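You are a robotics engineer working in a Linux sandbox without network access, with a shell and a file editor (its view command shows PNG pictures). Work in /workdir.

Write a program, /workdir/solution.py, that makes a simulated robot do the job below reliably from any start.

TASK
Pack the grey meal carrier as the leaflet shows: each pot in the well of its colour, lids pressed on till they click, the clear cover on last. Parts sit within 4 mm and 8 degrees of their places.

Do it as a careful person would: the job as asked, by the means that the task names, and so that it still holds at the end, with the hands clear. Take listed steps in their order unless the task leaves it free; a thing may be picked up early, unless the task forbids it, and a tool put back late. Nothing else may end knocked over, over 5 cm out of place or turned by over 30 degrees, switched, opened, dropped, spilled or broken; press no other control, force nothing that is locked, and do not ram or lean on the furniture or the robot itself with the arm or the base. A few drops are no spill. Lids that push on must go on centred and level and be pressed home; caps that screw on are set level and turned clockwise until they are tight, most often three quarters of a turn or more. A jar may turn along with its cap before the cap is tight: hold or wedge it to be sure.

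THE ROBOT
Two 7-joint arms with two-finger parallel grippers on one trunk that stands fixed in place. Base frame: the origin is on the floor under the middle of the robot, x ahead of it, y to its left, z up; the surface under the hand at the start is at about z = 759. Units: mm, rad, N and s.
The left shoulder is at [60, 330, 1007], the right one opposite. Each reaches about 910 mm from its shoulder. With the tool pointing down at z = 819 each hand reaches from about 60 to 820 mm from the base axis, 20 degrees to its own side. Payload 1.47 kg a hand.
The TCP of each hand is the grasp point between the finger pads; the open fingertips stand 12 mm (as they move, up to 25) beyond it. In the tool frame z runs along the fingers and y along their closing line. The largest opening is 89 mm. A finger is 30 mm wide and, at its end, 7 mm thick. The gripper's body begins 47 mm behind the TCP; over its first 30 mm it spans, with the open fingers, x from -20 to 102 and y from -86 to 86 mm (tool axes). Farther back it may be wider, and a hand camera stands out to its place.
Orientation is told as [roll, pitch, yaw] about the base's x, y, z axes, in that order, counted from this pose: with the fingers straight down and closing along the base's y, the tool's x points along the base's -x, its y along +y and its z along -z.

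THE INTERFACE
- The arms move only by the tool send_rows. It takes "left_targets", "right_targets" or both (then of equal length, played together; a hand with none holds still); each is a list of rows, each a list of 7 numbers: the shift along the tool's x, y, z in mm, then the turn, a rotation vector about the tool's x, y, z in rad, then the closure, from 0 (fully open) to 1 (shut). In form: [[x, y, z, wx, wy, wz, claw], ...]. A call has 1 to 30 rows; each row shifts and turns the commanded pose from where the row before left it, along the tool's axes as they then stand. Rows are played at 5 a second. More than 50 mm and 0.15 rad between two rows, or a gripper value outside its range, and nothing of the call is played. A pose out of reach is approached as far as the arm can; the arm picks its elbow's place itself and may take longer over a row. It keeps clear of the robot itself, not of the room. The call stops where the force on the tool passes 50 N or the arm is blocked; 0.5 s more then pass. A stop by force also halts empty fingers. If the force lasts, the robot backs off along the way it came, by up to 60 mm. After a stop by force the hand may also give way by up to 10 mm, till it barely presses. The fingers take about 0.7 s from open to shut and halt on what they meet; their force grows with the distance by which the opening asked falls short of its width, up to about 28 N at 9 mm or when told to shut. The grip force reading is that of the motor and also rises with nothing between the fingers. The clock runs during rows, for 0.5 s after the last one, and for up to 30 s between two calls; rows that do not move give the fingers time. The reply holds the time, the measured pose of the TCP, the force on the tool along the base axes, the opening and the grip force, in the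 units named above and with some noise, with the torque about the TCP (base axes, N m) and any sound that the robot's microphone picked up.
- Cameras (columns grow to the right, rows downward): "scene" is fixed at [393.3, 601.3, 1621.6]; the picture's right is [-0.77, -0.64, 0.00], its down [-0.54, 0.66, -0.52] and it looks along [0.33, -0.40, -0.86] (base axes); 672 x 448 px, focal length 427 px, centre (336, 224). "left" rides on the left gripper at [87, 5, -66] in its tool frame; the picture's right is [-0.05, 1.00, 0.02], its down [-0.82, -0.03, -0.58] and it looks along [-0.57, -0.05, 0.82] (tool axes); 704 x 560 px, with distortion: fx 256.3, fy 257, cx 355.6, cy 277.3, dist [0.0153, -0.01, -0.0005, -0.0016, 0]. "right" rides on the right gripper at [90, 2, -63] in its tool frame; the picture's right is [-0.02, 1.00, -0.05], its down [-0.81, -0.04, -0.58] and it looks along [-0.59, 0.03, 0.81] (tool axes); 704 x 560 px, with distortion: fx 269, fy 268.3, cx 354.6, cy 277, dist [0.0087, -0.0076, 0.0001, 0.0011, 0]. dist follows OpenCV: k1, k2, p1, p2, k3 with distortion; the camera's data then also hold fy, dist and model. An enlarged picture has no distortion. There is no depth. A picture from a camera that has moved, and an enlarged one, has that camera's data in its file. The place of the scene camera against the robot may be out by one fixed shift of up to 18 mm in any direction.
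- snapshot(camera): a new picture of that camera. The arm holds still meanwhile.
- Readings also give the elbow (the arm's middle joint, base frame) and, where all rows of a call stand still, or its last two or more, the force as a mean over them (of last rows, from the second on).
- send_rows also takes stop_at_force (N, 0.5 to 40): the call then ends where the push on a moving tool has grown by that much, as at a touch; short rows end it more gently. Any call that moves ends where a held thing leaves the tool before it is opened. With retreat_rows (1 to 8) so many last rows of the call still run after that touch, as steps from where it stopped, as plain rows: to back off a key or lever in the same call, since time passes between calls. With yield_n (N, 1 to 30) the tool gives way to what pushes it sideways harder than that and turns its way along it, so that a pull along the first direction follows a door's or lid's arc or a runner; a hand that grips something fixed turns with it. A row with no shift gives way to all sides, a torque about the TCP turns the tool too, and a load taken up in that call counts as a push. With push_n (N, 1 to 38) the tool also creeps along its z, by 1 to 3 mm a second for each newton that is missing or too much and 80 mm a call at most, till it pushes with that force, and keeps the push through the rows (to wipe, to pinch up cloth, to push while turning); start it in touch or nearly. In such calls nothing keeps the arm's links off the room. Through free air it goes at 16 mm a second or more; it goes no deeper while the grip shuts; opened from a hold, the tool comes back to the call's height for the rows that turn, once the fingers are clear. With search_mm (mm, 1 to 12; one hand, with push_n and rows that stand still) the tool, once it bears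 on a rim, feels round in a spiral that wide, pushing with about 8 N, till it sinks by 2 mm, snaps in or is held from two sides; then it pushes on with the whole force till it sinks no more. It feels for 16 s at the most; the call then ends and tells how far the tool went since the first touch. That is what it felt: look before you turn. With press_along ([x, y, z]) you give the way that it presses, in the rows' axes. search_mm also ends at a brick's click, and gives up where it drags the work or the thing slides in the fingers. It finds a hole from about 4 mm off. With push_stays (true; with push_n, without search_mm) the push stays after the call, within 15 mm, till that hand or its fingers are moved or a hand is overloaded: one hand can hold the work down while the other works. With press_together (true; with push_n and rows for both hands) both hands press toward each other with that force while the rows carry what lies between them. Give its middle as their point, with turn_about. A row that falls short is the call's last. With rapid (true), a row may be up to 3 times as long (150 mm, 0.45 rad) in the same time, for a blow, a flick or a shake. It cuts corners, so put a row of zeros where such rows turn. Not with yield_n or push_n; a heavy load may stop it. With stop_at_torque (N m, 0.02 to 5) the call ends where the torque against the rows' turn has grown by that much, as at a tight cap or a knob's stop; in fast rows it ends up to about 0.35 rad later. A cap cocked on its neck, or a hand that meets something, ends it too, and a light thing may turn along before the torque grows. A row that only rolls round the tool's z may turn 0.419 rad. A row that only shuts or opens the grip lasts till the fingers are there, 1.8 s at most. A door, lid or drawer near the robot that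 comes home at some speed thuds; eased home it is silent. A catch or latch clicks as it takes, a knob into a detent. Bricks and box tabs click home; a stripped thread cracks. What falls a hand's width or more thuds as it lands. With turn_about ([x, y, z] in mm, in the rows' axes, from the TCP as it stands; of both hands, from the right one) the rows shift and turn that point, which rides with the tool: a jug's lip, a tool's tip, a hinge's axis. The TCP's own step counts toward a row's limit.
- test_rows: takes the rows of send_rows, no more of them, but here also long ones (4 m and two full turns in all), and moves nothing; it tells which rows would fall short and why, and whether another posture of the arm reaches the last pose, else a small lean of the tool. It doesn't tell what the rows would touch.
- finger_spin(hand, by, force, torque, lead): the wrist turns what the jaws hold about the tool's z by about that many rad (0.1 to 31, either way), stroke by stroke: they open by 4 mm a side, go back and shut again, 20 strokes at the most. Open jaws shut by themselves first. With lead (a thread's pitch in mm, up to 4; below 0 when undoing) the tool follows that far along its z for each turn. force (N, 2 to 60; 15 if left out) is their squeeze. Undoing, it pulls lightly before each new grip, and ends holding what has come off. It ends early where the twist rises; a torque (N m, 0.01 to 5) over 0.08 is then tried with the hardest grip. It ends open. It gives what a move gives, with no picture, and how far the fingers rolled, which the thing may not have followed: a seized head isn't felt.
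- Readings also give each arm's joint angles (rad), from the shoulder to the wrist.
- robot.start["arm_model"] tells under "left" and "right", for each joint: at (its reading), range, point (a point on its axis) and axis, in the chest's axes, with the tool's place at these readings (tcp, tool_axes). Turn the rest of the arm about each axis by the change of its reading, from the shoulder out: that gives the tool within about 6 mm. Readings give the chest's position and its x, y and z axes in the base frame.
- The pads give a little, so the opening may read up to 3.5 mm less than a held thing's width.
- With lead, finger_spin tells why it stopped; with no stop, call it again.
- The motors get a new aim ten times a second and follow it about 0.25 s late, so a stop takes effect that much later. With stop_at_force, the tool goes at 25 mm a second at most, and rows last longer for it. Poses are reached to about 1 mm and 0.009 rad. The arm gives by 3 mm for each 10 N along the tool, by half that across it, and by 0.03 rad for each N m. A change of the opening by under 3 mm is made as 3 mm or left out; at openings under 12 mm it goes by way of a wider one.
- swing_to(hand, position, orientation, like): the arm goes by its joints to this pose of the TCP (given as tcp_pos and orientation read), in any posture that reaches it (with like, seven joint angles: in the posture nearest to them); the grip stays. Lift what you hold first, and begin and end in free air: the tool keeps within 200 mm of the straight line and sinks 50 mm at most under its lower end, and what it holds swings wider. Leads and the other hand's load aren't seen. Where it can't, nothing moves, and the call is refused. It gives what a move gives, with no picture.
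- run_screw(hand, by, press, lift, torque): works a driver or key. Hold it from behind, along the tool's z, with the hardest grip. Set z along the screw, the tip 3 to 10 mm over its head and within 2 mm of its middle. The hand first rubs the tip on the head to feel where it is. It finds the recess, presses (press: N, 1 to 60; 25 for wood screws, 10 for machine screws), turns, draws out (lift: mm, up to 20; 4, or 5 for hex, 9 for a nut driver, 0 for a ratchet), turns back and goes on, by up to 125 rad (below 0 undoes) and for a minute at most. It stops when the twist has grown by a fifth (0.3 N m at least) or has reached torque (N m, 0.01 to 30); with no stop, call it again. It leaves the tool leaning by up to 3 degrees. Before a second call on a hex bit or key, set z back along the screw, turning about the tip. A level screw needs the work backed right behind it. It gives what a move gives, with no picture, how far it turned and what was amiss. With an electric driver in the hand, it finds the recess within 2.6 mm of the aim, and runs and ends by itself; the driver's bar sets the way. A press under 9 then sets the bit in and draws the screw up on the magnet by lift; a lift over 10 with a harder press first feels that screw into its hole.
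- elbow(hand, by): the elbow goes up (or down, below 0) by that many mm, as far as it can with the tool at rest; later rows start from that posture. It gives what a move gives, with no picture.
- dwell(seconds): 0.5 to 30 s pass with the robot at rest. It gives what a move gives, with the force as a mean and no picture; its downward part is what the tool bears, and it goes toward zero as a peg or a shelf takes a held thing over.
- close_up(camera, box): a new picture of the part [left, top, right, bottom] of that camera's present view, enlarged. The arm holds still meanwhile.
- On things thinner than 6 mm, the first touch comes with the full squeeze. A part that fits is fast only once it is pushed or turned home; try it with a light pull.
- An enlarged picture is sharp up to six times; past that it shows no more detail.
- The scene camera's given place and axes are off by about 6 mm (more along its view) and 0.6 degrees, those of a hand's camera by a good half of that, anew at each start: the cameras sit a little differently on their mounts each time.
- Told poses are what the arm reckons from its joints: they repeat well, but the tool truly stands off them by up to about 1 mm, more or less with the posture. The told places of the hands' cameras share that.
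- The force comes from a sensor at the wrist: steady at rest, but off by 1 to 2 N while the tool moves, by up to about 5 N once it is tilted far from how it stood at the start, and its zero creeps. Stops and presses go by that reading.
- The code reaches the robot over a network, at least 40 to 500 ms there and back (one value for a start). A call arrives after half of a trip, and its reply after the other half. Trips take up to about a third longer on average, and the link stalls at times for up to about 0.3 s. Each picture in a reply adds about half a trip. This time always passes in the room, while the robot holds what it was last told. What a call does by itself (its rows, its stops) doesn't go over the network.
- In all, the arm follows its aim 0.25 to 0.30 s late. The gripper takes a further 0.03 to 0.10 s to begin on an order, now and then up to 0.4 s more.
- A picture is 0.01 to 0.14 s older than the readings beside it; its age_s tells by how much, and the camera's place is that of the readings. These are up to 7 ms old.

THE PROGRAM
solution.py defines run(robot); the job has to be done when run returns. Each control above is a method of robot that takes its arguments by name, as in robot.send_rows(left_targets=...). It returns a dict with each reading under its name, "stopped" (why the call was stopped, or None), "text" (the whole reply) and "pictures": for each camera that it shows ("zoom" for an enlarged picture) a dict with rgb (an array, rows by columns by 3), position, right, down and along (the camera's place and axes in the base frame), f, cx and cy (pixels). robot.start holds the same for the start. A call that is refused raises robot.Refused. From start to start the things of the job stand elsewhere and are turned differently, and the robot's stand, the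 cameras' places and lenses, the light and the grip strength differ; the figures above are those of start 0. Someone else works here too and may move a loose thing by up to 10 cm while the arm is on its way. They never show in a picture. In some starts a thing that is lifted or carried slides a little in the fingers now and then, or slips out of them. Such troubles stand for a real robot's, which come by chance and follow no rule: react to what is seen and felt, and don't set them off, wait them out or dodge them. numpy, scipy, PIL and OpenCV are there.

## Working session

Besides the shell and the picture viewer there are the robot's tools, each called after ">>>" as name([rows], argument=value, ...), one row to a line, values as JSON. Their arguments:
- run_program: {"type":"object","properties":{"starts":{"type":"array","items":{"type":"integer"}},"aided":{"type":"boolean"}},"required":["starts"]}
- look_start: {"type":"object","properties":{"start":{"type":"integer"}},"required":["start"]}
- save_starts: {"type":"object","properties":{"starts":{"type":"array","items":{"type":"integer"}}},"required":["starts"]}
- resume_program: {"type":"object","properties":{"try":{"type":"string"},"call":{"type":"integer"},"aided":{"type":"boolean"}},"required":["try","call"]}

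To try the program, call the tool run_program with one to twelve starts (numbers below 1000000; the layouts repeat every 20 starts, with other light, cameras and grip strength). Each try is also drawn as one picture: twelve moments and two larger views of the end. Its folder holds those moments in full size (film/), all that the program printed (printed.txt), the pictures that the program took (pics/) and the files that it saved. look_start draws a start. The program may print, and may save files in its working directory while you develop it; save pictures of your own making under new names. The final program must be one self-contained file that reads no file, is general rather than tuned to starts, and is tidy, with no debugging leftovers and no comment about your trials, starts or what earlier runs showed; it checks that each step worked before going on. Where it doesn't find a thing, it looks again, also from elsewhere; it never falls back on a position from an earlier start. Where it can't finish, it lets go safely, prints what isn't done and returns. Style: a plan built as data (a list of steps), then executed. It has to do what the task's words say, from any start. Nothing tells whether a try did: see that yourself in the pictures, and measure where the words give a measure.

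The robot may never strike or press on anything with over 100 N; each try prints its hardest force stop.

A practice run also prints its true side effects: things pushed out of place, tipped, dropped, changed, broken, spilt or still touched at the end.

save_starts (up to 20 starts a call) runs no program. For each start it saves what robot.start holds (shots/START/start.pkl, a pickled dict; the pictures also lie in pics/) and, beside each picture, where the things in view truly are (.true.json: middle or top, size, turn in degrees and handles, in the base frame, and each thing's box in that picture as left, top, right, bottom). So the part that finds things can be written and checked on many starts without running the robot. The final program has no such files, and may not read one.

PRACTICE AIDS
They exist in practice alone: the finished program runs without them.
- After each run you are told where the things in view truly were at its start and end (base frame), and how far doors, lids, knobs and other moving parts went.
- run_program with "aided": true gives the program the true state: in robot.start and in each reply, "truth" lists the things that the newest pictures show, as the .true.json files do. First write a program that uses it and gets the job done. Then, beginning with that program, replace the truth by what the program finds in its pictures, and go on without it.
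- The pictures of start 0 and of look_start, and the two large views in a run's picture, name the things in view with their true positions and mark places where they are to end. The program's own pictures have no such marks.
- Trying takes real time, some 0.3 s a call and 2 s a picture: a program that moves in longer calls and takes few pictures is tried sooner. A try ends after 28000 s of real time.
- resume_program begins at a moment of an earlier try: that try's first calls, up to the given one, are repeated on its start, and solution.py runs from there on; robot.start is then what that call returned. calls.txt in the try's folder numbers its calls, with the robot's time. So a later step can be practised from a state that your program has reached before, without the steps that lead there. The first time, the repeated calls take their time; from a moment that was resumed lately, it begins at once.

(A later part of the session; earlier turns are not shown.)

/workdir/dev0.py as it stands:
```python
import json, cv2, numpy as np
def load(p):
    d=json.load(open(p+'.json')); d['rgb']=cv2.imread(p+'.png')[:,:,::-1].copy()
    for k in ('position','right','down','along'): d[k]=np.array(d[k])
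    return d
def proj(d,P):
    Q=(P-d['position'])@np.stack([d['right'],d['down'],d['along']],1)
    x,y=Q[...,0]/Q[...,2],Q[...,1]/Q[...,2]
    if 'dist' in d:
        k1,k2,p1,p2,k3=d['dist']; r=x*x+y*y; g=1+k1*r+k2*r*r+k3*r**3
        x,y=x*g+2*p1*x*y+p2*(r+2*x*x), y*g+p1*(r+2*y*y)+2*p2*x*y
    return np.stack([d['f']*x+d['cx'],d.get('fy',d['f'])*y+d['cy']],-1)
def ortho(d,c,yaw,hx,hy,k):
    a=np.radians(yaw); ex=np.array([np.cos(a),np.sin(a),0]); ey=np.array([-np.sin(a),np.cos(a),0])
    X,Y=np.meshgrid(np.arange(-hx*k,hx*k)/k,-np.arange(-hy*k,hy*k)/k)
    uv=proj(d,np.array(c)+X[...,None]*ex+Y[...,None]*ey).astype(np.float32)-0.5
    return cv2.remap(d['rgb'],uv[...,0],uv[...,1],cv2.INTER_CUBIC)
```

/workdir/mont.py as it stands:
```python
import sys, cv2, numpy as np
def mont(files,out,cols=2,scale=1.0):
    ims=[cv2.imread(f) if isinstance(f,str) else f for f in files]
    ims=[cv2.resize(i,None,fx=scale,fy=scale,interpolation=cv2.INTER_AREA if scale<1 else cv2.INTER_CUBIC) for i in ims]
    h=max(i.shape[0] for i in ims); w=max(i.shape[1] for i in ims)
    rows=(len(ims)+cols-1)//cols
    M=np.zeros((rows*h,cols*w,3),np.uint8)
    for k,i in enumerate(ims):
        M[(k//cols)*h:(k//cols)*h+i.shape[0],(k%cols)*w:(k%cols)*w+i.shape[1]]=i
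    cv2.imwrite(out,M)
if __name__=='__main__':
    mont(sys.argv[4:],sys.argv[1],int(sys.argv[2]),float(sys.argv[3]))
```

View /workdir/tmp/a.png

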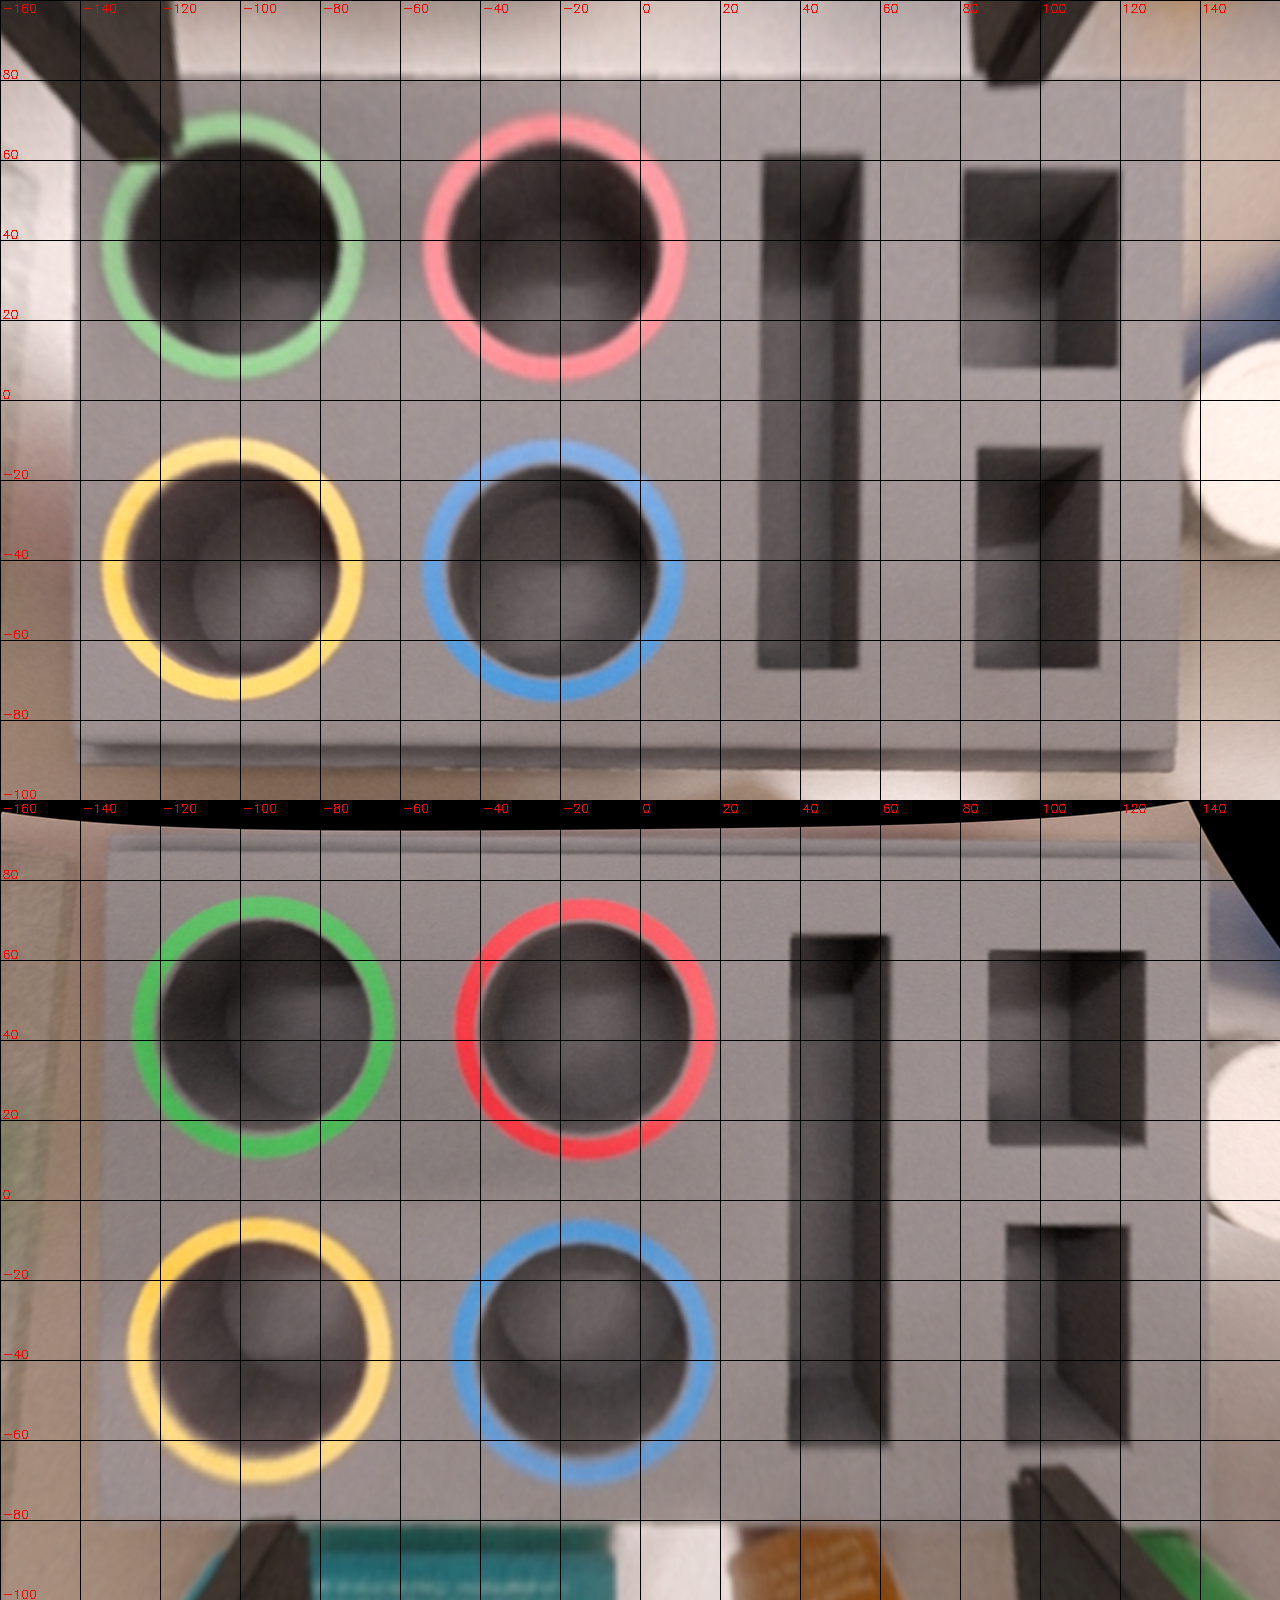

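>>> save_starts(starts=[20,21,22,23,24,25,26,27,28,29,30,31,32,33,34,35,36,37,38,39])

```text
shots/20: start.pkl, pics/000_scene.true.json, pics/000_right.true.json, pics/000_left.true.json
shots/21: start.pkl, pics/000_scene.true.json, pics/000_right.true.json, pics/000_left.true.json
shots/22: start.pkl, pics/000_scene.true.json, pics/000_right.true.json, pics/000_left.true.json
shots/23: start.pkl, pics/000_scene.true.json, pics/000_right.true.json, pics/000_left.true.json
shots/24: start.pkl, pics/000_scene.true.json, pics/000_right.true.json, pics/000_left.true.json
shots/25: start.pkl, pics/000_scene.true.json, pics/000_right.true.json, pics/000_left.true.json
shots/26: start.pkl, pics/000_scene.true.json, pics/000_right.true.json, pics/000_left.true.json
shots/27: start.pkl, pics/000_scene.true.json, pics/000_right.true.json, pics/000_left.true.json
shots/28: start.pkl, pics/000_scene.true.json, pics/000_right.true.json, pics/000_left.true.json
shots/29: start.pkl, pics/000_scene.true.json, pics/000_right.true.json, pics/000_left.true.json
shots/30: start.pkl, pics/000_scene.true.json, pics/000_right.true.json, pics/000_left.true.json
shots/31: start.pkl, pics/000_scene.true.json, pics/000_right.true.json, pics/000_left.true.json
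shots/32: start.pkl, pics/000_scene.true.json, pics/000_right.true.json, pics/000_left.true.json
shots/33: start.pkl, pics/000_scene.true.json, pics/000_right.true.json, pics/000_left.true.json
shots/34: start.pkl, pics/000_scene.true.json, pics/000_right.true.json, pics/000_left.true.json
shots/35: start.pkl, pics/000_scene.true.json, pics/000_right.true.json, pics/000_left.true.json
shots/36: start.pkl, pics/000_scene.true.json, pics/000_right.true.json, pics/000_left.true.json
shots/37: start.pkl, pics/000_scene.true.json, pics/000_right.true.json, pics/000_left.true.json
shots/38: start.pkl, pics/000_scene.true.json, pics/000_right.true.json, pics/000_left.true.json
shots/39: start.pkl, pics/000_scene.true.json, pics/000_right.true.json, pics/000_left.true.json
```

```bash
cd /workdir; cat >> dev0.py <<'E'
import pickle
def truth(i):
    d={}
    for c in ('scene','left','right'):
        for t in json.load(open(f'/workdir/shots/{i}/pics/000_{c}.true.json'))['things']:
            d[(t['name'],tuple(t['centre']))]=t
    return list(d.values())
def start(i): return pickle.load(open(f'/workdir/shots/{i}/start.pkl','rb'))
E
python3 - <<'E'
from dev0 import *
for i in (0,1,13,19):
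    for j in (i,i+20):
        s=start(j)
        print(j,[(t['centre'],t['size'][0],t['yaw']) for t in truth(j)][:4], s['left_tcp_pos'], s['pictures']['scene']['position'], s['pictures']['left']['position'], s['pictures']['left']['f'])
for j in range(40):
    for t in truth(j):
        if t['name']=='leaflet': print(j,t, truth(j)[0]['centre'],truth(j)[0]['yaw'])
for j in range(0,40,3):
    s=start(j); print(j,np.round(s['left_joint angles'],2),np.round(s['right_joint angles'],2))
print(start(0)['pictures']['left'].keys())
import itertools
for j in range(20):
    T=truth(j); c=T[0]; a=np.radians(c['yaw']); s=c['size'][0]/290
    R=np.array([[np.cos(a),-np.sin(a)],[np.sin(a),np.cos(a)]])
    W=np.array([[-99,40],[-18,40],[-99,-40],[-18,-40],[46,0],[104,36],[104,-36]])*s@R.T+c['centre'][:2]
    print(j,'L',np.linalg.norm(W-[60,330],axis=1).round(),'R',np.linalg.norm(W-[60,-330],axis=1).round())
E
```

```text
0 [([675.0, 195.0, 778.0], 288.0, -95.0), ([520.0, 53.0, 787.0], 53.0, -73.0), ([852.0, -131.0, 787.0], 53.0, -115.0), ([855.0, -14.0, 787.0], 53.0, -73.0)] [403.4, 227.5, 1038.5] [ 393.3  601.3 1621.6] [ 316.3  232.  1104.9] 256.3
20 [([675.0, 195.0, 778.0], 288.0, -95.0), ([520.0, 53.0, 787.0], 53.0, -73.0), ([852.0, -131.0, 787.0], 53.0, -115.0), ([855.0, -14.0, 787.0], 53.0, -73.0)] [388.5, 251.0, 1088.0] [ 479.5  739.  1539.5] [ 301.3  247.5 1156.4] 290.6
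1 [([713.0, 114.0, 776.0], 290.0, -96.0), ([526.0, 12.0, 785.0], 54.0, -91.0), ([534.0, 86.0, 785.0], 54.0, -107.0), ([694.0, -148.0, 785.0], 54.0, -91.0)] [482.1, 125.6, 1011.9] [ 507.1  665.7 1538.5] [ 392.4  120.3 1078.8] 313.8
21 [([713.0, 114.0, 776.0], 290.0, -96.0), ([526.0, 12.0, 785.0], 54.0, -91.0), ([534.0, 86.0, 785.0], 54.0, -107.0), ([694.0, -148.0, 785.0], 54.0, -91.0)] [369.6, 129.3, 1074.1] [ 258.9 1253.6 1956. ] [ 282.   131.1 1143.1] 276.3
13 [([732.0, 134.0, 786.0], 270.0, -98.0), ([809.0, -91.0, 795.0], 50.0, -85.0), ([932.0, -210.0, 795.0], 50.0, -107.0), ([688.0, -209.0, 795.0], 50.0, -112.0)] [435.4, 156.4, 1061.6] [ 506.3  736.  1475.8] [ 345.9  154.7 1127. ] 229.2
33 [([732.0, 134.0, 786.0], 270.0, -98.0), ([809.0, -91.0, 795.0], 50.0, -85.0), ([932.0, -210.0, 795.0], 50.0, -107.0), ([688.0, -209.0, 795.0], 50.0, -112.0)] [445.5, 211.8, 1053.7] [ 425.6  700.4 1485.1] [ 353.2  215.7 1119.1] 234.9
19 [([725.0, 150.0, 772.0], 287.0, -89.0), ([867.0, -104.0, 781.0], 53.0, -107.0), ([724.0, -68.0, 781.0], 53.0, -85.0), ([700.0, -203.0, 781.0], 53.0, -83.0)] [435.2, 156.2, 1005.5] [ 374.8 -272.6 1635.7] [ 342.9  161.1 1070.6] 266.8
39 [([725.0, 150.0, 772.0], 287.0, -89.0), ([867.0, -104.0, 781.0], 53.0, -107.0), ([724.0, -68.0, 781.0], 53.0, -85.0), ([700.0, -203.0, 781.0], 53.0, -83.0)] [420.1, 194.4, 1019.2] [ 335.4  717.7 1428.3] [ 333.3  199.6 1081.9] 264.2
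0 [ 1.22 -0.59 -0.72  2.22 -0.38  1.4  -2.49] [ 1.66 -0.57 -1.08  2.07 -0.5   1.38 -2.39]
3 [ 1.23 -0.59 -0.83  2.17 -0.43  1.41 -2.58] [ 1.15 -0.3  -0.63  2.04 -0.18  1.35 -2.56]
6 [ 1.25 -0.48 -0.71  2.07 -0.31  1.45 -2.5 ] [ 1.6  -0.66 -0.89  2.03 -0.5   1.57 -2.32]
9 [ 0.52 -0.09  0.    1.9   0.    1.33 -2.61] [ 1.59 -0.67 -0.89  2.05 -0.51  1.55 -2.31]
12 [ 1.13 -0.52 -0.45  2.08 -0.22  1.54 -2.4 ] [ 1.07 -0.49 -0.41  2.1  -0.19  1.49 -2.42]
15 [ 0.89 -0.54 -0.29  2.09 -0.15  1.57 -2.5 ] [ 1.62 -0.63 -0.92  2.01 -0.49  1.55 -2.32]
18 [ 0.84 -0.2  -0.35  2.01 -0.07  1.32 -2.62] [ 1.16 -0.36 -0.67  2.18 -0.23  1.26 -2.55]
21 [ 0.76 -0.38 -0.15  2.1  -0.06  1.41 -2.51] [ 1.47 -0.76 -0.95  2.15 -0.6   1.51 -2.42]
24 [ 0.9  -0.27 -0.42  1.98 -0.11  1.4  -2.63] [ 1.95 -0.73 -1.44  1.79 -0.73  1.49 -2.52]
27 [ 1.25 -0.47 -0.72  2.09 -0.31  1.42 -2.5 ] [ 1.15 -0.29 -0.63  2.04 -0.17  1.34 -2.56]
30 [ 1.26 -0.46 -0.71  2.04 -0.3   1.46 -2.51] [ 1.15 -0.39 -0.64  2.1  -0.23  1.37 -2.55]
33 [ 1.28 -0.41 -0.82  2.05 -0.3   1.39 -2.58] [ 1.56 -0.7  -0.9   2.13 -0.53  1.5  -2.31]
36 [ 1.25 -0.48 -0.72  2.09 -0.31  1.43 -2.5 ] [ 1.15 -0.28 -0.62  2.02 -0.17  1.36 -2.56]
39 [ 1.26 -0.46 -0.76  2.2  -0.32  1.3  -2.5 ] [ 1.15 -0.42 -0.67  2.22 -0.27  1.27 -2.54]
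dict_keys(['position', 'right', 'down', 'along', 'f', 'cx', 'cy', 'fy', 'dist', 'model', 'age_s', 'rgb'])
0 L [664. 667. 585. 588. 637. 685. 617.] R [907. 849. 856. 795. 777. 766. 711.]
1 L [714. 724. 634. 645. 699. 751. 684.] R [886. 832. 829. 772. 761. 757. 697.]
2 L [672. 698. 595. 625. 689. 749. 688.] R [877. 836. 811. 766. 772. 783. 716.]
3 L [675. 683. 598. 607. 658. 707. 642.] R [917. 864. 862. 807. 796. 791. 734.]
4 L [688. 692. 610. 615. 664. 711. 645.] R [876. 819. 826. 766. 748. 738. 684.]
5 L [660. 672. 582. 596. 651. 704. 639.] R [911. 862. 854. 801. 794. 793. 733.]
6 L [703. 726. 631. 656. 715. 770. 712.] R [899. 860. 836. 795. 800. 810. 747.]
7 L [723. 710. 649. 636. 669. 703. 635.] R [921. 857. 883. 817. 787. 764. 723.]
8 L [641. 644. 564. 567. 615. 662. 596.] R [947. 894. 895. 838. 824. 817. 762.]
9 L [710. 713. 633. 636. 683. 729. 662.] R [891. 835. 842. 782. 765. 755. 702.]
10 L [664. 667. 590. 593. 638. 682. 618.] R [914. 860. 866. 809. 793. 783. 732.]
11 L [715. 723. 638. 647. 697. 745. 680.] R [891. 838. 838. 782. 769. 763. 707.]
12 L [711. 709. 632. 631. 676. 720. 651.] R [928. 869. 879. 816. 797. 785. 731.]
13 L [730. 735. 656. 661. 707. 753. 688.] R [907. 855. 857. 801. 788. 781. 728.]
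14 L [691. 722. 622. 657. 720. 778. 724.] R [851. 819. 786. 751. 763. 778. 714.]
15 L [699. 708. 622. 632. 683. 733. 667.] R [901. 849. 847. 791. 780. 776. 719.]
16 L [735. 727. 659. 650. 688. 727. 657.] R [918. 855. 875. 809. 782. 763. 717.]
17 L [668. 695. 594. 625. 688. 747. 689.] R [921. 886. 854. 816. 827. 841. 775.]
18 L [707. 720. 631. 645. 699. 751. 686.] R [878. 828. 822. 768. 760. 759. 700.]
19 L [708. 723. 629. 646. 703. 757. 692.] R [910. 863. 850. 799. 795. 798. 735.]
```

```bash
cd /workdir; python3 - <<'E'
from dev0 import *
from mont import mont
mont([f'shots/{i}/pics/000_scene.png' for i in range(20,40)],'tmp/a.png',4,0.55)
# finger profile from the closed / open pictures
from scipy.spatial.transform import Rotation as Rot
R0=np.diag([-1.,1,-1])
ims=[]
for n,p,o in (('014_left',[650.2, 200.3, 879.8],[0.0, -0.002, 1.569]),('009_left',[650.4, 199.6, 880.9],[-0.004, 0.004, 1.576])):
    d=load('runs/003_start0/pics/'+n); R=Rot.from_euler('xyz',o).as_matrix()@R0
    print(R.T@(d['position']-p))
    k=5
    Y,Z=np.meshgrid(np.arange(-100*k,100*k)/k,40-np.arange(0,110*k)/k)
    P=np.stack([Y*0+16,Y,Z],-1)+np.array([-2.2,3.5,0])*[1,-1,1]*0
    uv=proj(d,P@R.T+p).astype(np.float32)-.5
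    o=cv2.remap(d['rgb'],uv[...,0],uv[...,1],cv2.INTER_CUBIC)[:,:,::-1]
    o=(255*(o/255.)**0.5).astype(np.uint8).copy()
    for x in range(-100,101,10):
        cv2.line(o,((x+100)*k,0),((x+100)*k,800),(0,200,0),1); cv2.putText(o,str(x),((x+100)*k+2,12),0,0.4,(0,0,255))
    for y in range(-70,41,10):
        cv2.line(o,(0,(40-y)*k),(1280,(40-y)*k),(0,200,0),1); cv2.putText(o,str(y),(2,(40-y)*k-2),0,0.4,(0,0,255))
    ims.append(o)
mont(ims,'tmp/b.png',1)
E
```

```text
[ 86.97590771   4.64353228 -66.37408445]
[ 86.74284029   4.58380379 -66.57242974]
```

View /workdir/tmp/a.png

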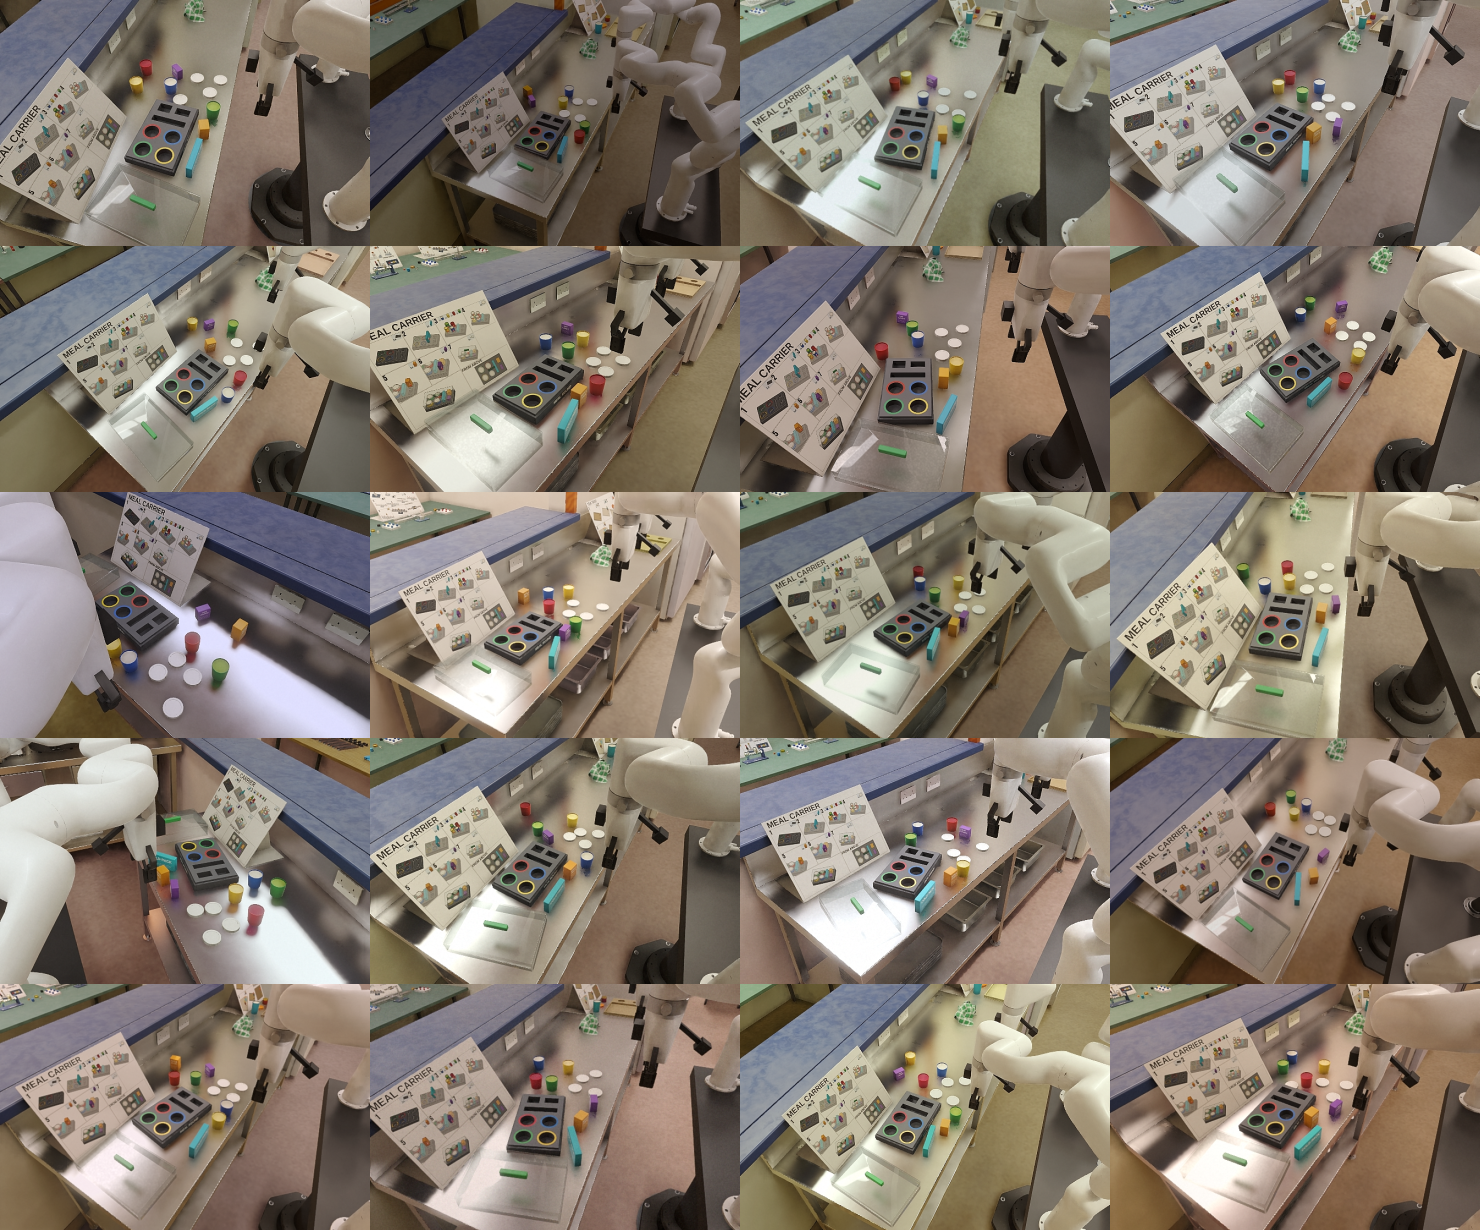

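View /workdir/tmp/b.png

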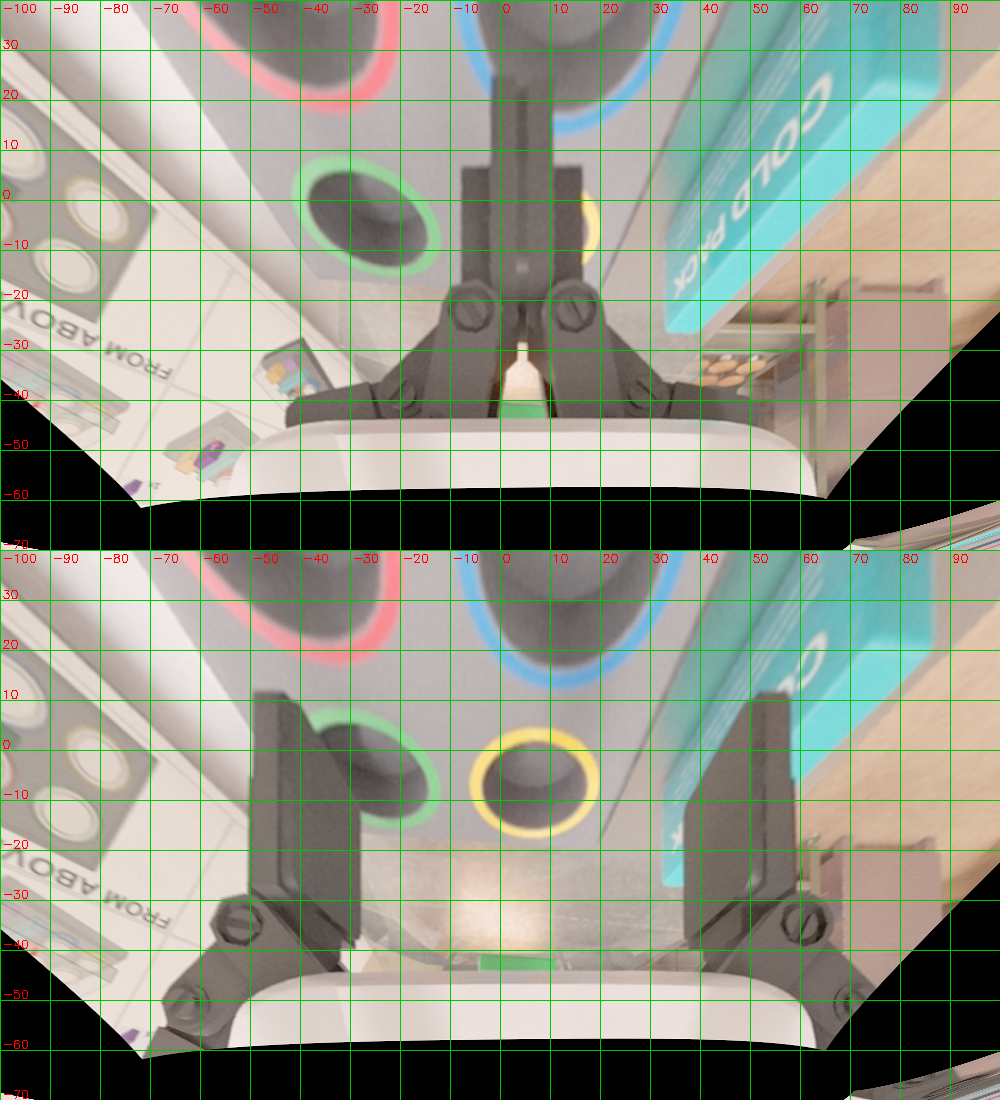

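```bash
cd /workdir; mkdir -p src; cat > src/a_base.py <<'E'
import math
from dataclasses import dataclass, field, replace

import cv2
import numpy as np
from scipy.optimize import least_squares
from scipy.spatial.transform import Rotation

HANDS = ("left", "right")
UP = np.array([0.0, 0.0, 1.0])
TOOL_AT_ZERO = np.diag([-1.0, 1.0, -1.0])
WIDEST = 88.7


class Trouble(Exception):
    """A step did not work out."""


# ---------------------------------------------------------------- frames

def frame(rotation=None, position=(0, 0, 0)):
    result = np.eye(4)
    if rotation is not None:
        result[:3, :3] = rotation
    result[:3, 3] = position
    return result


def turned(rotvec):
    return cv2.Rodrigues(np.asarray(rotvec, float))[0]


def rotvec_of(rotation):
    return Rotation.from_matrix(rotation).as_rotvec()


def upright(position, yaw=0.0):
    return frame(turned([0, 0, yaw]), position)


def nudge(six):
    return frame(turned(six[3:6]), six[:3])


def shifted(pose, by):
    return frame(pose[:3, :3], pose[:3, 3] + by)


def inverse(pose):
    return frame(pose[:3, :3].T, -pose[:3, :3].T @ pose[:3, 3])


def apply(pose, points):
    return np.asarray(points) @ pose[:3, :3].T + pose[:3, 3]


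def yaw_of(pose):
    return math.atan2(pose[1, 0], pose[0, 0])


def wrap(angle, period=2 * math.pi):
    return (angle + period / 2) % period - period / 2


def tool_pose(position, heading, tilt):
    """Jaws closing level; the camera's side faces `heading` and the fingers lean that way by `tilt`."""
    ch, sh, ct, st = math.cos(heading), math.sin(heading), math.cos(tilt), math.sin(tilt)
    return frame([[ct * ch, sh, st * ch], [ct * sh, -ch, st * sh], [st, 0.0, -ct]], position)


def heading_of(tool):
    return math.atan2(tool[0, 1], -tool[1, 1])


def tilt_of(tool):
    return math.atan2(tool[2, 0], -tool[2, 2])


def fingertip(width):
    """How far the fingertips stand beyond the TCP: they swing on 55 mm links."""
    return math.sqrt(55.0 ** 2 - (width / 2 - 8.9) ** 2) - 30.0


# ---------------------------------------------------------------- the arms

class Arm:
    """Kinematics of one arm, from the model that the robot tells."""

    def __init__(self, model, chest):
        self.zero = np.array(model["at"])
        self.limits = np.array(model["range"]) + [0.06, -0.06]
        self.points = apply(chest, model["point"])
        self.axes = np.array(model["axis"]) @ chest[:3, :3].T
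        self.axes /= np.linalg.norm(self.axes, axis=1, keepdims=True)
        axes = Rotation.from_matrix(np.array(model["tool_axes"]).T).as_matrix()
        self.tool = chest @ frame(axes, model["tcp"])
        self.shoulder, elbow, wrist = self.points[[0, 3, 4]]
        self.span = np.linalg.norm(elbow - self.shoulder) + np.linalg.norm(wrist - elbow)
        offset = apply(inverse(self.tool), wrist)
        self.wrist_back, self.wrist_aside = -offset[2], math.hypot(*offset[:2])

    def forward(self, joints):
        carried, points, axes = np.eye(4), [], []
        for point, axis, change in zip(self.points, self.axes, np.asarray(joints) - self.zero):
            points.append(apply(carried, point))
            axes.append(carried[:3, :3] @ axis)
            rotation = turned(axis * change)
            carried = carried @ frame(rotation, point - rotation @ point)
        return carried @ self.tool, np.array(points), np.array(axes)

    def bearing(self, position):
        return math.atan2(position[1] - self.shoulder[1], position[0] - self.shoulder[0])

    def wrist(self, tool):
        """Where the wrist stands when it is nearest to the shoulder."""
        behind = tool[:3, 3] - self.wrist_back * tool[:3, 2]
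        across = self.shoulder - behind
        across = across - tool[:3, 2] * (across @ tool[:3, 2])
        return behind + self.wrist_aside * across / max(np.linalg.norm(across), 1e-6)

    def spare_reach(self, tool):
        return self.span - np.linalg.norm(self.wrist(tool) - self.shoulder)

    def posture(self, tool):
        """Elbow-up joint angles for a pose of the tool, or None."""
        bearing = self.bearing(tool[:3, 3])
        spin = wrap(heading_of(tool) - bearing)
        joints = np.array([bearing * self.axes[0, 2], 0.3, 0.0, 1.5, 0.0, 1.2 - tilt_of(tool), -spin])
        for step in range(120):
            pose, points, axes = self.forward(joints)
            error = np.r_[tool[:3, 3] - pose[:3, 3], 300 * rotvec_of(tool[:3, :3] @ pose[:3, :3].T)]
            if np.linalg.norm(error) < 0.5:
                return joints
            slopes = np.vstack([np.cross(axes, pose[:3, 3] - points).T, 300 * axes.T])
            change = slopes.T @ np.linalg.solve(slopes @ slopes.T + 100 * np.eye(6), error)
            joints = np.clip(joints + change * min(1.0, 0.25 / np.abs(change).max()), *self.limits.T)
        return None
E
python3 - <<'E'
import sys; sys.path.insert(0,'src')
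from a_base import *
from dev0 import start
s=start(0)
chest=frame(np.array(s['chest axes']).T,s['chest position'])
for h in HANDS:
    a=Arm(s['arm_model'][h],chest); print(a.span,a.wrist_back,a.wrist_aside)
    for q,p in (([0.457, 0.649, -0.356, 1.365, 0.23, 1.173, -3.065],[679.5, 200.4, 899.6]),([0.965, 0.707, -0.848, 1.785, 0.838, 0.436, -0.332],[720.0, 200.5, 881.1])) if h=='left' else (([3.058, -1.265, -1.744, 0.77, -1.237, 1.669, -2.47],[715.1, -99.6, 900.5]),):
        T=a.forward(q)[0]; print(T[:3,3]-p, np.degrees([heading_of(T),tilt_of(T)]),a.spare_reach(T))
    sg=1 if h=='left' else -1
    for p,hd,t in (([640,330*sg,990],0,35),([640,120*sg,990],-15*sg,35),([700,200*sg,860],60,0),([700,200*sg,860],-100,0),([925,210*sg,820],-8*sg,60),([450,400*sg,1000],0,20)):
        T=tool_pose(p,math.radians(hd),math.radians(t)); q=a.posture(T); print(p,hd,t,None if q is None else q.round(2),round(a.spare_reach(T)))
E
```

```text
648.891264051497 246.81169066775624 76.00546822535829
[-0.36493607  0.66673578 -0.86988742] [179.92394704   0.26197293] 74.24054641101623
[ 0.66391839 -0.71691175  0.45723094] [-1.04326264 30.2224958 ] 160.67817319554047
[640, 330, 990] 0 35 [ 0.    0.02 -0.    2.21 -0.    0.3   0.  ] 247
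[640, 120, 990] -15 35 [ 0.41  0.14 -0.07  2.07 -0.13  0.33  0.2 ] 212
[700, 200, 860] 60 0 [ 0.42  0.76 -0.33  1.29  0.25  1.13  1.12] 63
[700, 200, 860] -100 0 [-0.07  0.78  0.41  1.28 -0.31  1.14 -1.38] 63
[925, 210, 820] -8 60 [ 0.14  1.37  0.    0.82 -0.   -0.1  -0.  ] 14
[450, 400, 1000] 0 20 [-0.19 -0.52 -0.01  2.54  0.09  0.78 -0.26] 335
648.7902561271726 246.83815974371612 76.00345221666664
[-0.11111     0.08463792 -0.42175672] [-179.73447395   -0.23077843] 15.687807986991857
[640, -330, 990] 0 35 [-0.    0.02  0.    2.21  0.    0.3  -0.  ] 247
[640, -120, 990] 15 35 [ 0.39  0.14 -0.04  2.07 -0.14  0.33  0.21] 211
[700, -200, 860] 60 0 [ 0.2   0.74  0.    1.29 -0.    1.11 -0.85] 63
[700, -200, 860] -100 0 [ 0.2   0.74  0.    1.29 -0.    1.11  1.95] 63
[925, -210, 820] 8 60 [ 0.14  1.37  0.01  0.82 -0.   -0.1  -0.01] 14
[450, -400, 1000] 0 20 [-0.19 -0.52 -0.02  2.54  0.09  0.78 -0.26] 335
```

```bash
cd /workdir; python3 - <<'E'
s=open('src/a_base.py').read()
s=s.replace("""        joints = np.array([bearing * self.axes[0, 2], 0.3, 0.0, 1.5, 0.0, 1.2 - tilt_of(tool), -spin])
""","""        joints = np.array([bearing * self.axes[0, 2], 0.3, 0.0, 1.5, 0.0, 1.2 - tilt_of(tool),
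                           -spin * self.axes[6] @ self.tool[:3, 2]])
""").replace("-spin * self.axes[6] @ self.tool[:3, 2]","-spin * (self.axes[6] @ self.tool[:3, 2])")
open('src/a_base.py','w').write(s)
E
cat > src/gather.py <<'E'
import pickle
def rd(r,h): return frame(Rotation.from_euler('xyz',r[h+'_orientation']).as_matrix()@TOOL_AT_ZERO, r[h+'_tcp_pos'])
def run(robot):
    s=robot.start; st={'r':s}; log=[]
    chest=frame(np.array(s['chest axes']).T,s['chest position'])
    arms={h:Arm(s['arm_model'][h],chest) for h in HANDS}
    truth={}
    def note(r):
        for t in r.get('truth',[]): truth[(t['name'],tuple(t['centre']))]=t
    note(s)
    def swing(h,T):
        q=arms[h].posture(T)
        o=Rotation.from_matrix(T[:3,:3]@TOOL_AT_ZERO).as_euler('xyz')
        r=robot.swing_to(hand=h,position=T[:3,3].tolist(),orientation=o.tolist(),like=q.tolist()); st['r']=r
        print('swing',h,r['clock'],r['stopped'],q.round(2),r[h+'_joint angles'],(rd(r,h)[:3,3]-T[:3,3]).round(1))
    def go(h,T,claw=0):
        A=rd(st['r'],h); h0=heading_of(A); b=arms[h].bearing(A[:3,3]); h0=b+wrap(h0-b); b=arms[h].bearing(T[:3,3]); h1=b+wrap(heading_of(T)-b)
        t0,t1=tilt_of(A),tilt_of(T)
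        n=int(max(1,math.ceil(np.linalg.norm(T[:3,3]-A[:3,3])/45),math.ceil(math.hypot(h1-h0,t1-t0)/0.135)))
        rows=[];P=A
        for i in range(1,n+1):
            f=i/n; Q=tool_pose(A[:3,3]*(1-f)+T[:3,3]*f,h0+(h1-h0)*f,t0+(t1-t0)*f); D=inverse(P)@Q; P=Q
            rows.append([*D[:3,3].tolist(),*rotvec_of(D[:3,:3]).tolist(),claw])
        rows+=[[0,0,0,0,0,0,claw]]
        for i in range(0,len(rows),30):
            r=robot.send_rows(**{h+'_targets':rows[i:i+30]}); st['r']=r
        q=arms[h].posture(T)
        print('go',h,r['clock'],r['stopped'],q if q is None else q.round(2),r[h+'_joint angles'],(rd(r,h)[:3,3]-T[:3,3]).round(1),np.degrees(rotvec_of(rd(r,h)[:3,:3]@T[:3,:3].T)).round(1),r[h+'_width'])
    def snap(h,tag):
        r=robot.snapshot(camera=h); note(r)
        log.append(dict(hand=h,tag=tag,pic=r['pictures'][h],tool=rd(st['r'],h),width=st['r'][h+'_width']))
    D=math.radians
    P=lambda x,y,z,h,t: tool_pose([x,y,z],D(h),D(t))
    swing('right',P(600,-220,990,0,35)); snap('right','s1')
    swing('left',P(620,380,990,0,35)); snap('left','s1')
    go('left',P(600,140,990,-15,35)); snap('left','s2')
    c=[t for t in truth.values() if t['name']=='meal carrier'][0]; cx,cy,cz=c['centre']
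    go('left',P(cx-50,cy+20,cz+110,-10,30)); snap('left','c1')
    go('left',P(cx-30,cy-30,cz+130,-100,10)); snap('left','c2')
    go('left',P(cx-30,cy+50,cz+130,80,10)); snap('left','c3')
    go('left',P(560,420,cz+150,20,20)); snap('left','cover')
    go('left',P(450,420,1000,0,20))
    go('right',P(620,-20,990,20,35)); snap('right','s2')
    go('right',P(cx-70,cy-80,cz+130,40,35)); snap('right','c1')
    go('right',P(560,-100,cz+110,15,20)); snap('right','lids')
    go('right',P(750,-130,cz+130,15,40)); snap('right','far')
    pickle.dump(dict(log=log,truth=list(truth.values()),start=s),open('log.pkl','wb'))
E
cat src/a_base.py src/gather.py > solution.py
```

```text
(no output)
```

>>> run_program(starts=[0], aided=true)

```text
start 0: the program ran to its end; ended at 33 s after 23 calls; force stops 0; side effects: none; picture: runs/005_start0/film.png
truly, at the start (base frame, mm): meal carrier middle [675.0, 195.0, 778.0], turned -95.0 degrees; portion pot middle [520.0, 53.0, 787.0], turned -73.0 degrees; portion pot middle [852.0, -131.0, 787.0], turned -115.0 degrees; portion pot middle [855.0, -14.0, 787.0], turned -73.0 degrees; portion pot middle [714.0, -42.0, 787.0], turned -102.0 degrees; cold pack middle [546.0, 278.0, 790.0], turned -5.0 degrees; apple juice brick middle [537.0, 156.0, 792.0], turned 19.0 degrees; oatcake packet middle [711.0, -140.0, 785.0], turned -134.0 degrees; carrier cover middle [654.0, 478.0, 796.0], turned -10.0 degrees; portion lid middle [551.0, -64.0, 764.0], turned -103.0 degrees; portion lid middle [519.0, -152.0, 764.0], turned -74.0 degrees; portion lid middle [662.0, 6.0, 764.0], turned -93.0 degrees; portion lid middle [621.0, -141.0, 764.0], turned -97.0 degrees
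truly, at the end (base frame, mm): meal carrier middle [675.0, 195.0, 778.0], turned -95.0 degrees; portion pot middle [520.0, 53.0, 787.0], turned -73.0 degrees; portion pot middle [852.0, -131.0, 787.0], turned -115.0 degrees; portion pot middle [855.0, -14.0, 787.0], turned -73.0 degrees; portion pot middle [714.0, -42.0, 787.0], turned -102.0 degrees; cold pack middle [546.0, 278.0, 790.0], turned -5.0 degrees; apple juice brick middle [537.0, 156.0, 792.0], turned 19.0 degrees; oatcake packet middle [711.0, -140.0, 785.0], turned -134.0 degrees; carrier cover middle [654.0, 478.0, 796.0], turned -10.0 degrees; portion lid middle [551.0, -64.0, 764.0], turned -103.0 degrees; portion lid middle [519.0, -152.0, 764.0], turned -74.0 degrees; portion lid middle [662.0, 6.0, 764.0], turned -93.0 degrees; portion lid middle [621.0, -141.0, 764.0], turned -97.0 degrees
swing right 4.1 None [ 0.25 -0.06 -0.04  2.29 -0.37  0.33  0.52] [0.365, -0.065, -0.159, 2.293, -0.4, 0.332, 0.543] [ 0.2 -0.2 -0.1]
swing left 7.7 None [-0.11 -0.03  0.03  2.27  0.17  0.3  -0.24] [-0.003, -0.031, -0.086, 2.274, 0.173, 0.295, -0.237] [ 0.   0.5 -0.7]
go left 9.9 None [ 0.37 -0.   -0.03  2.24 -0.15  0.3   0.21] [0.166, -0.002, 0.175, 2.238, -0.143, 0.3, 0.201] [-0.4 -1.3 -0.3] [-0.1  0.1 -0.2] 88.7
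go left 11.5 None [ 0.22  0.21 -0.02  2.25 -0.05  0.15  0.08] [-0.007, 0.213, 0.187, 2.251, -0.236, 0.162, 0.213] [-0.4  1.5  0.4] [ 0.2 -0.1 -0.1] 88.7
go left 14.9 None [ 0.19  0.51  0.03  1.53  0.18  1.1  -1.61] [-0.284, 0.607, 0.66, 1.52, -0.204, 1.114, -1.377] [-0.2 -0.9  0.3] [ 0.1  0.3 -0.1] 88.7
go left 20.7 None [ 0.23  0.46 -0.03  1.6  -0.18  1.09  1.68] [0.173, 0.454, 0.038, 1.614, -0.215, 1.084, 1.712] [-0.3  0.1  0.4] [-0.2 -0.4  0.3] 88.7
go left 23.3 None [-0.16 -0.03 -0.01  2.31 -0.13  0.52  0.29] [-0.127, -0.026, -0.037, 2.313, -0.141, 0.515, 0.293] [0.5 0.6 0.1] [ 0.4  0.  -0.1] 88.7
go left 24.9 None [-0.24 -0.5  -0.02  2.53  0.11  0.78 -0.33] [-0.091, -0.506, -0.161, 2.527, 0.012, 0.775, -0.257] [0.4 0.2 0.6] [-0.1  0.  -0.2] 88.7
go right 26.8 None [ 0.59  0.21 -0.08  1.97 -0.22  0.37  0.35] [0.415, 0.211, 0.103, 1.96, -0.3, 0.382, 0.41] [-0.4  0.4  0.4] [ 0.2  0.2 -0.1] 88.7
go right 28.6 None [ 0.68  0.52  0.01  1.77  0.02  0.24 -0.03] [0.464, 0.534, 0.227, 1.766, -0.319, 0.246, 0.213] [ 0.5 -0.9  0.6] [ 0.  -0.4 -0.2] 88.7
go right 30.6 None [ 0.47  0.17 -0.03  2.2  -0.13  0.43  0.29] [0.309, 0.176, 0.131, 2.194, -0.18, 0.435, 0.316] [0.6 0.2 0. ] [0.2 0.2 0.4] 88.7
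go right 32.7 None [ 0.3   0.56 -0.02  1.77 -0.03  0.11  0.05] [0.208, 0.562, 0.065, 1.761, -0.239, 0.126, 0.211] [ 0.6 -0.4 -0.2] [-0.2  0.1  0.1] 88.7
```

```bash
cd /workdir; python3 - <<'E'
import pickle
from mont import mont
L=pickle.load(open('runs/005_start0/log.pkl','rb'))['log']
mont([l['pic']['rgb'][:,:,::-1].copy() for l in L],'tmp/a.png',3,0.72)
E
sed -i "s/^        print('swing'.*$/        pass/; s/^        print('go'.*$/        pass/" src/gather.py; cat src/a_base.py src/gather.py > solution.py
```

```text
(no output)
```

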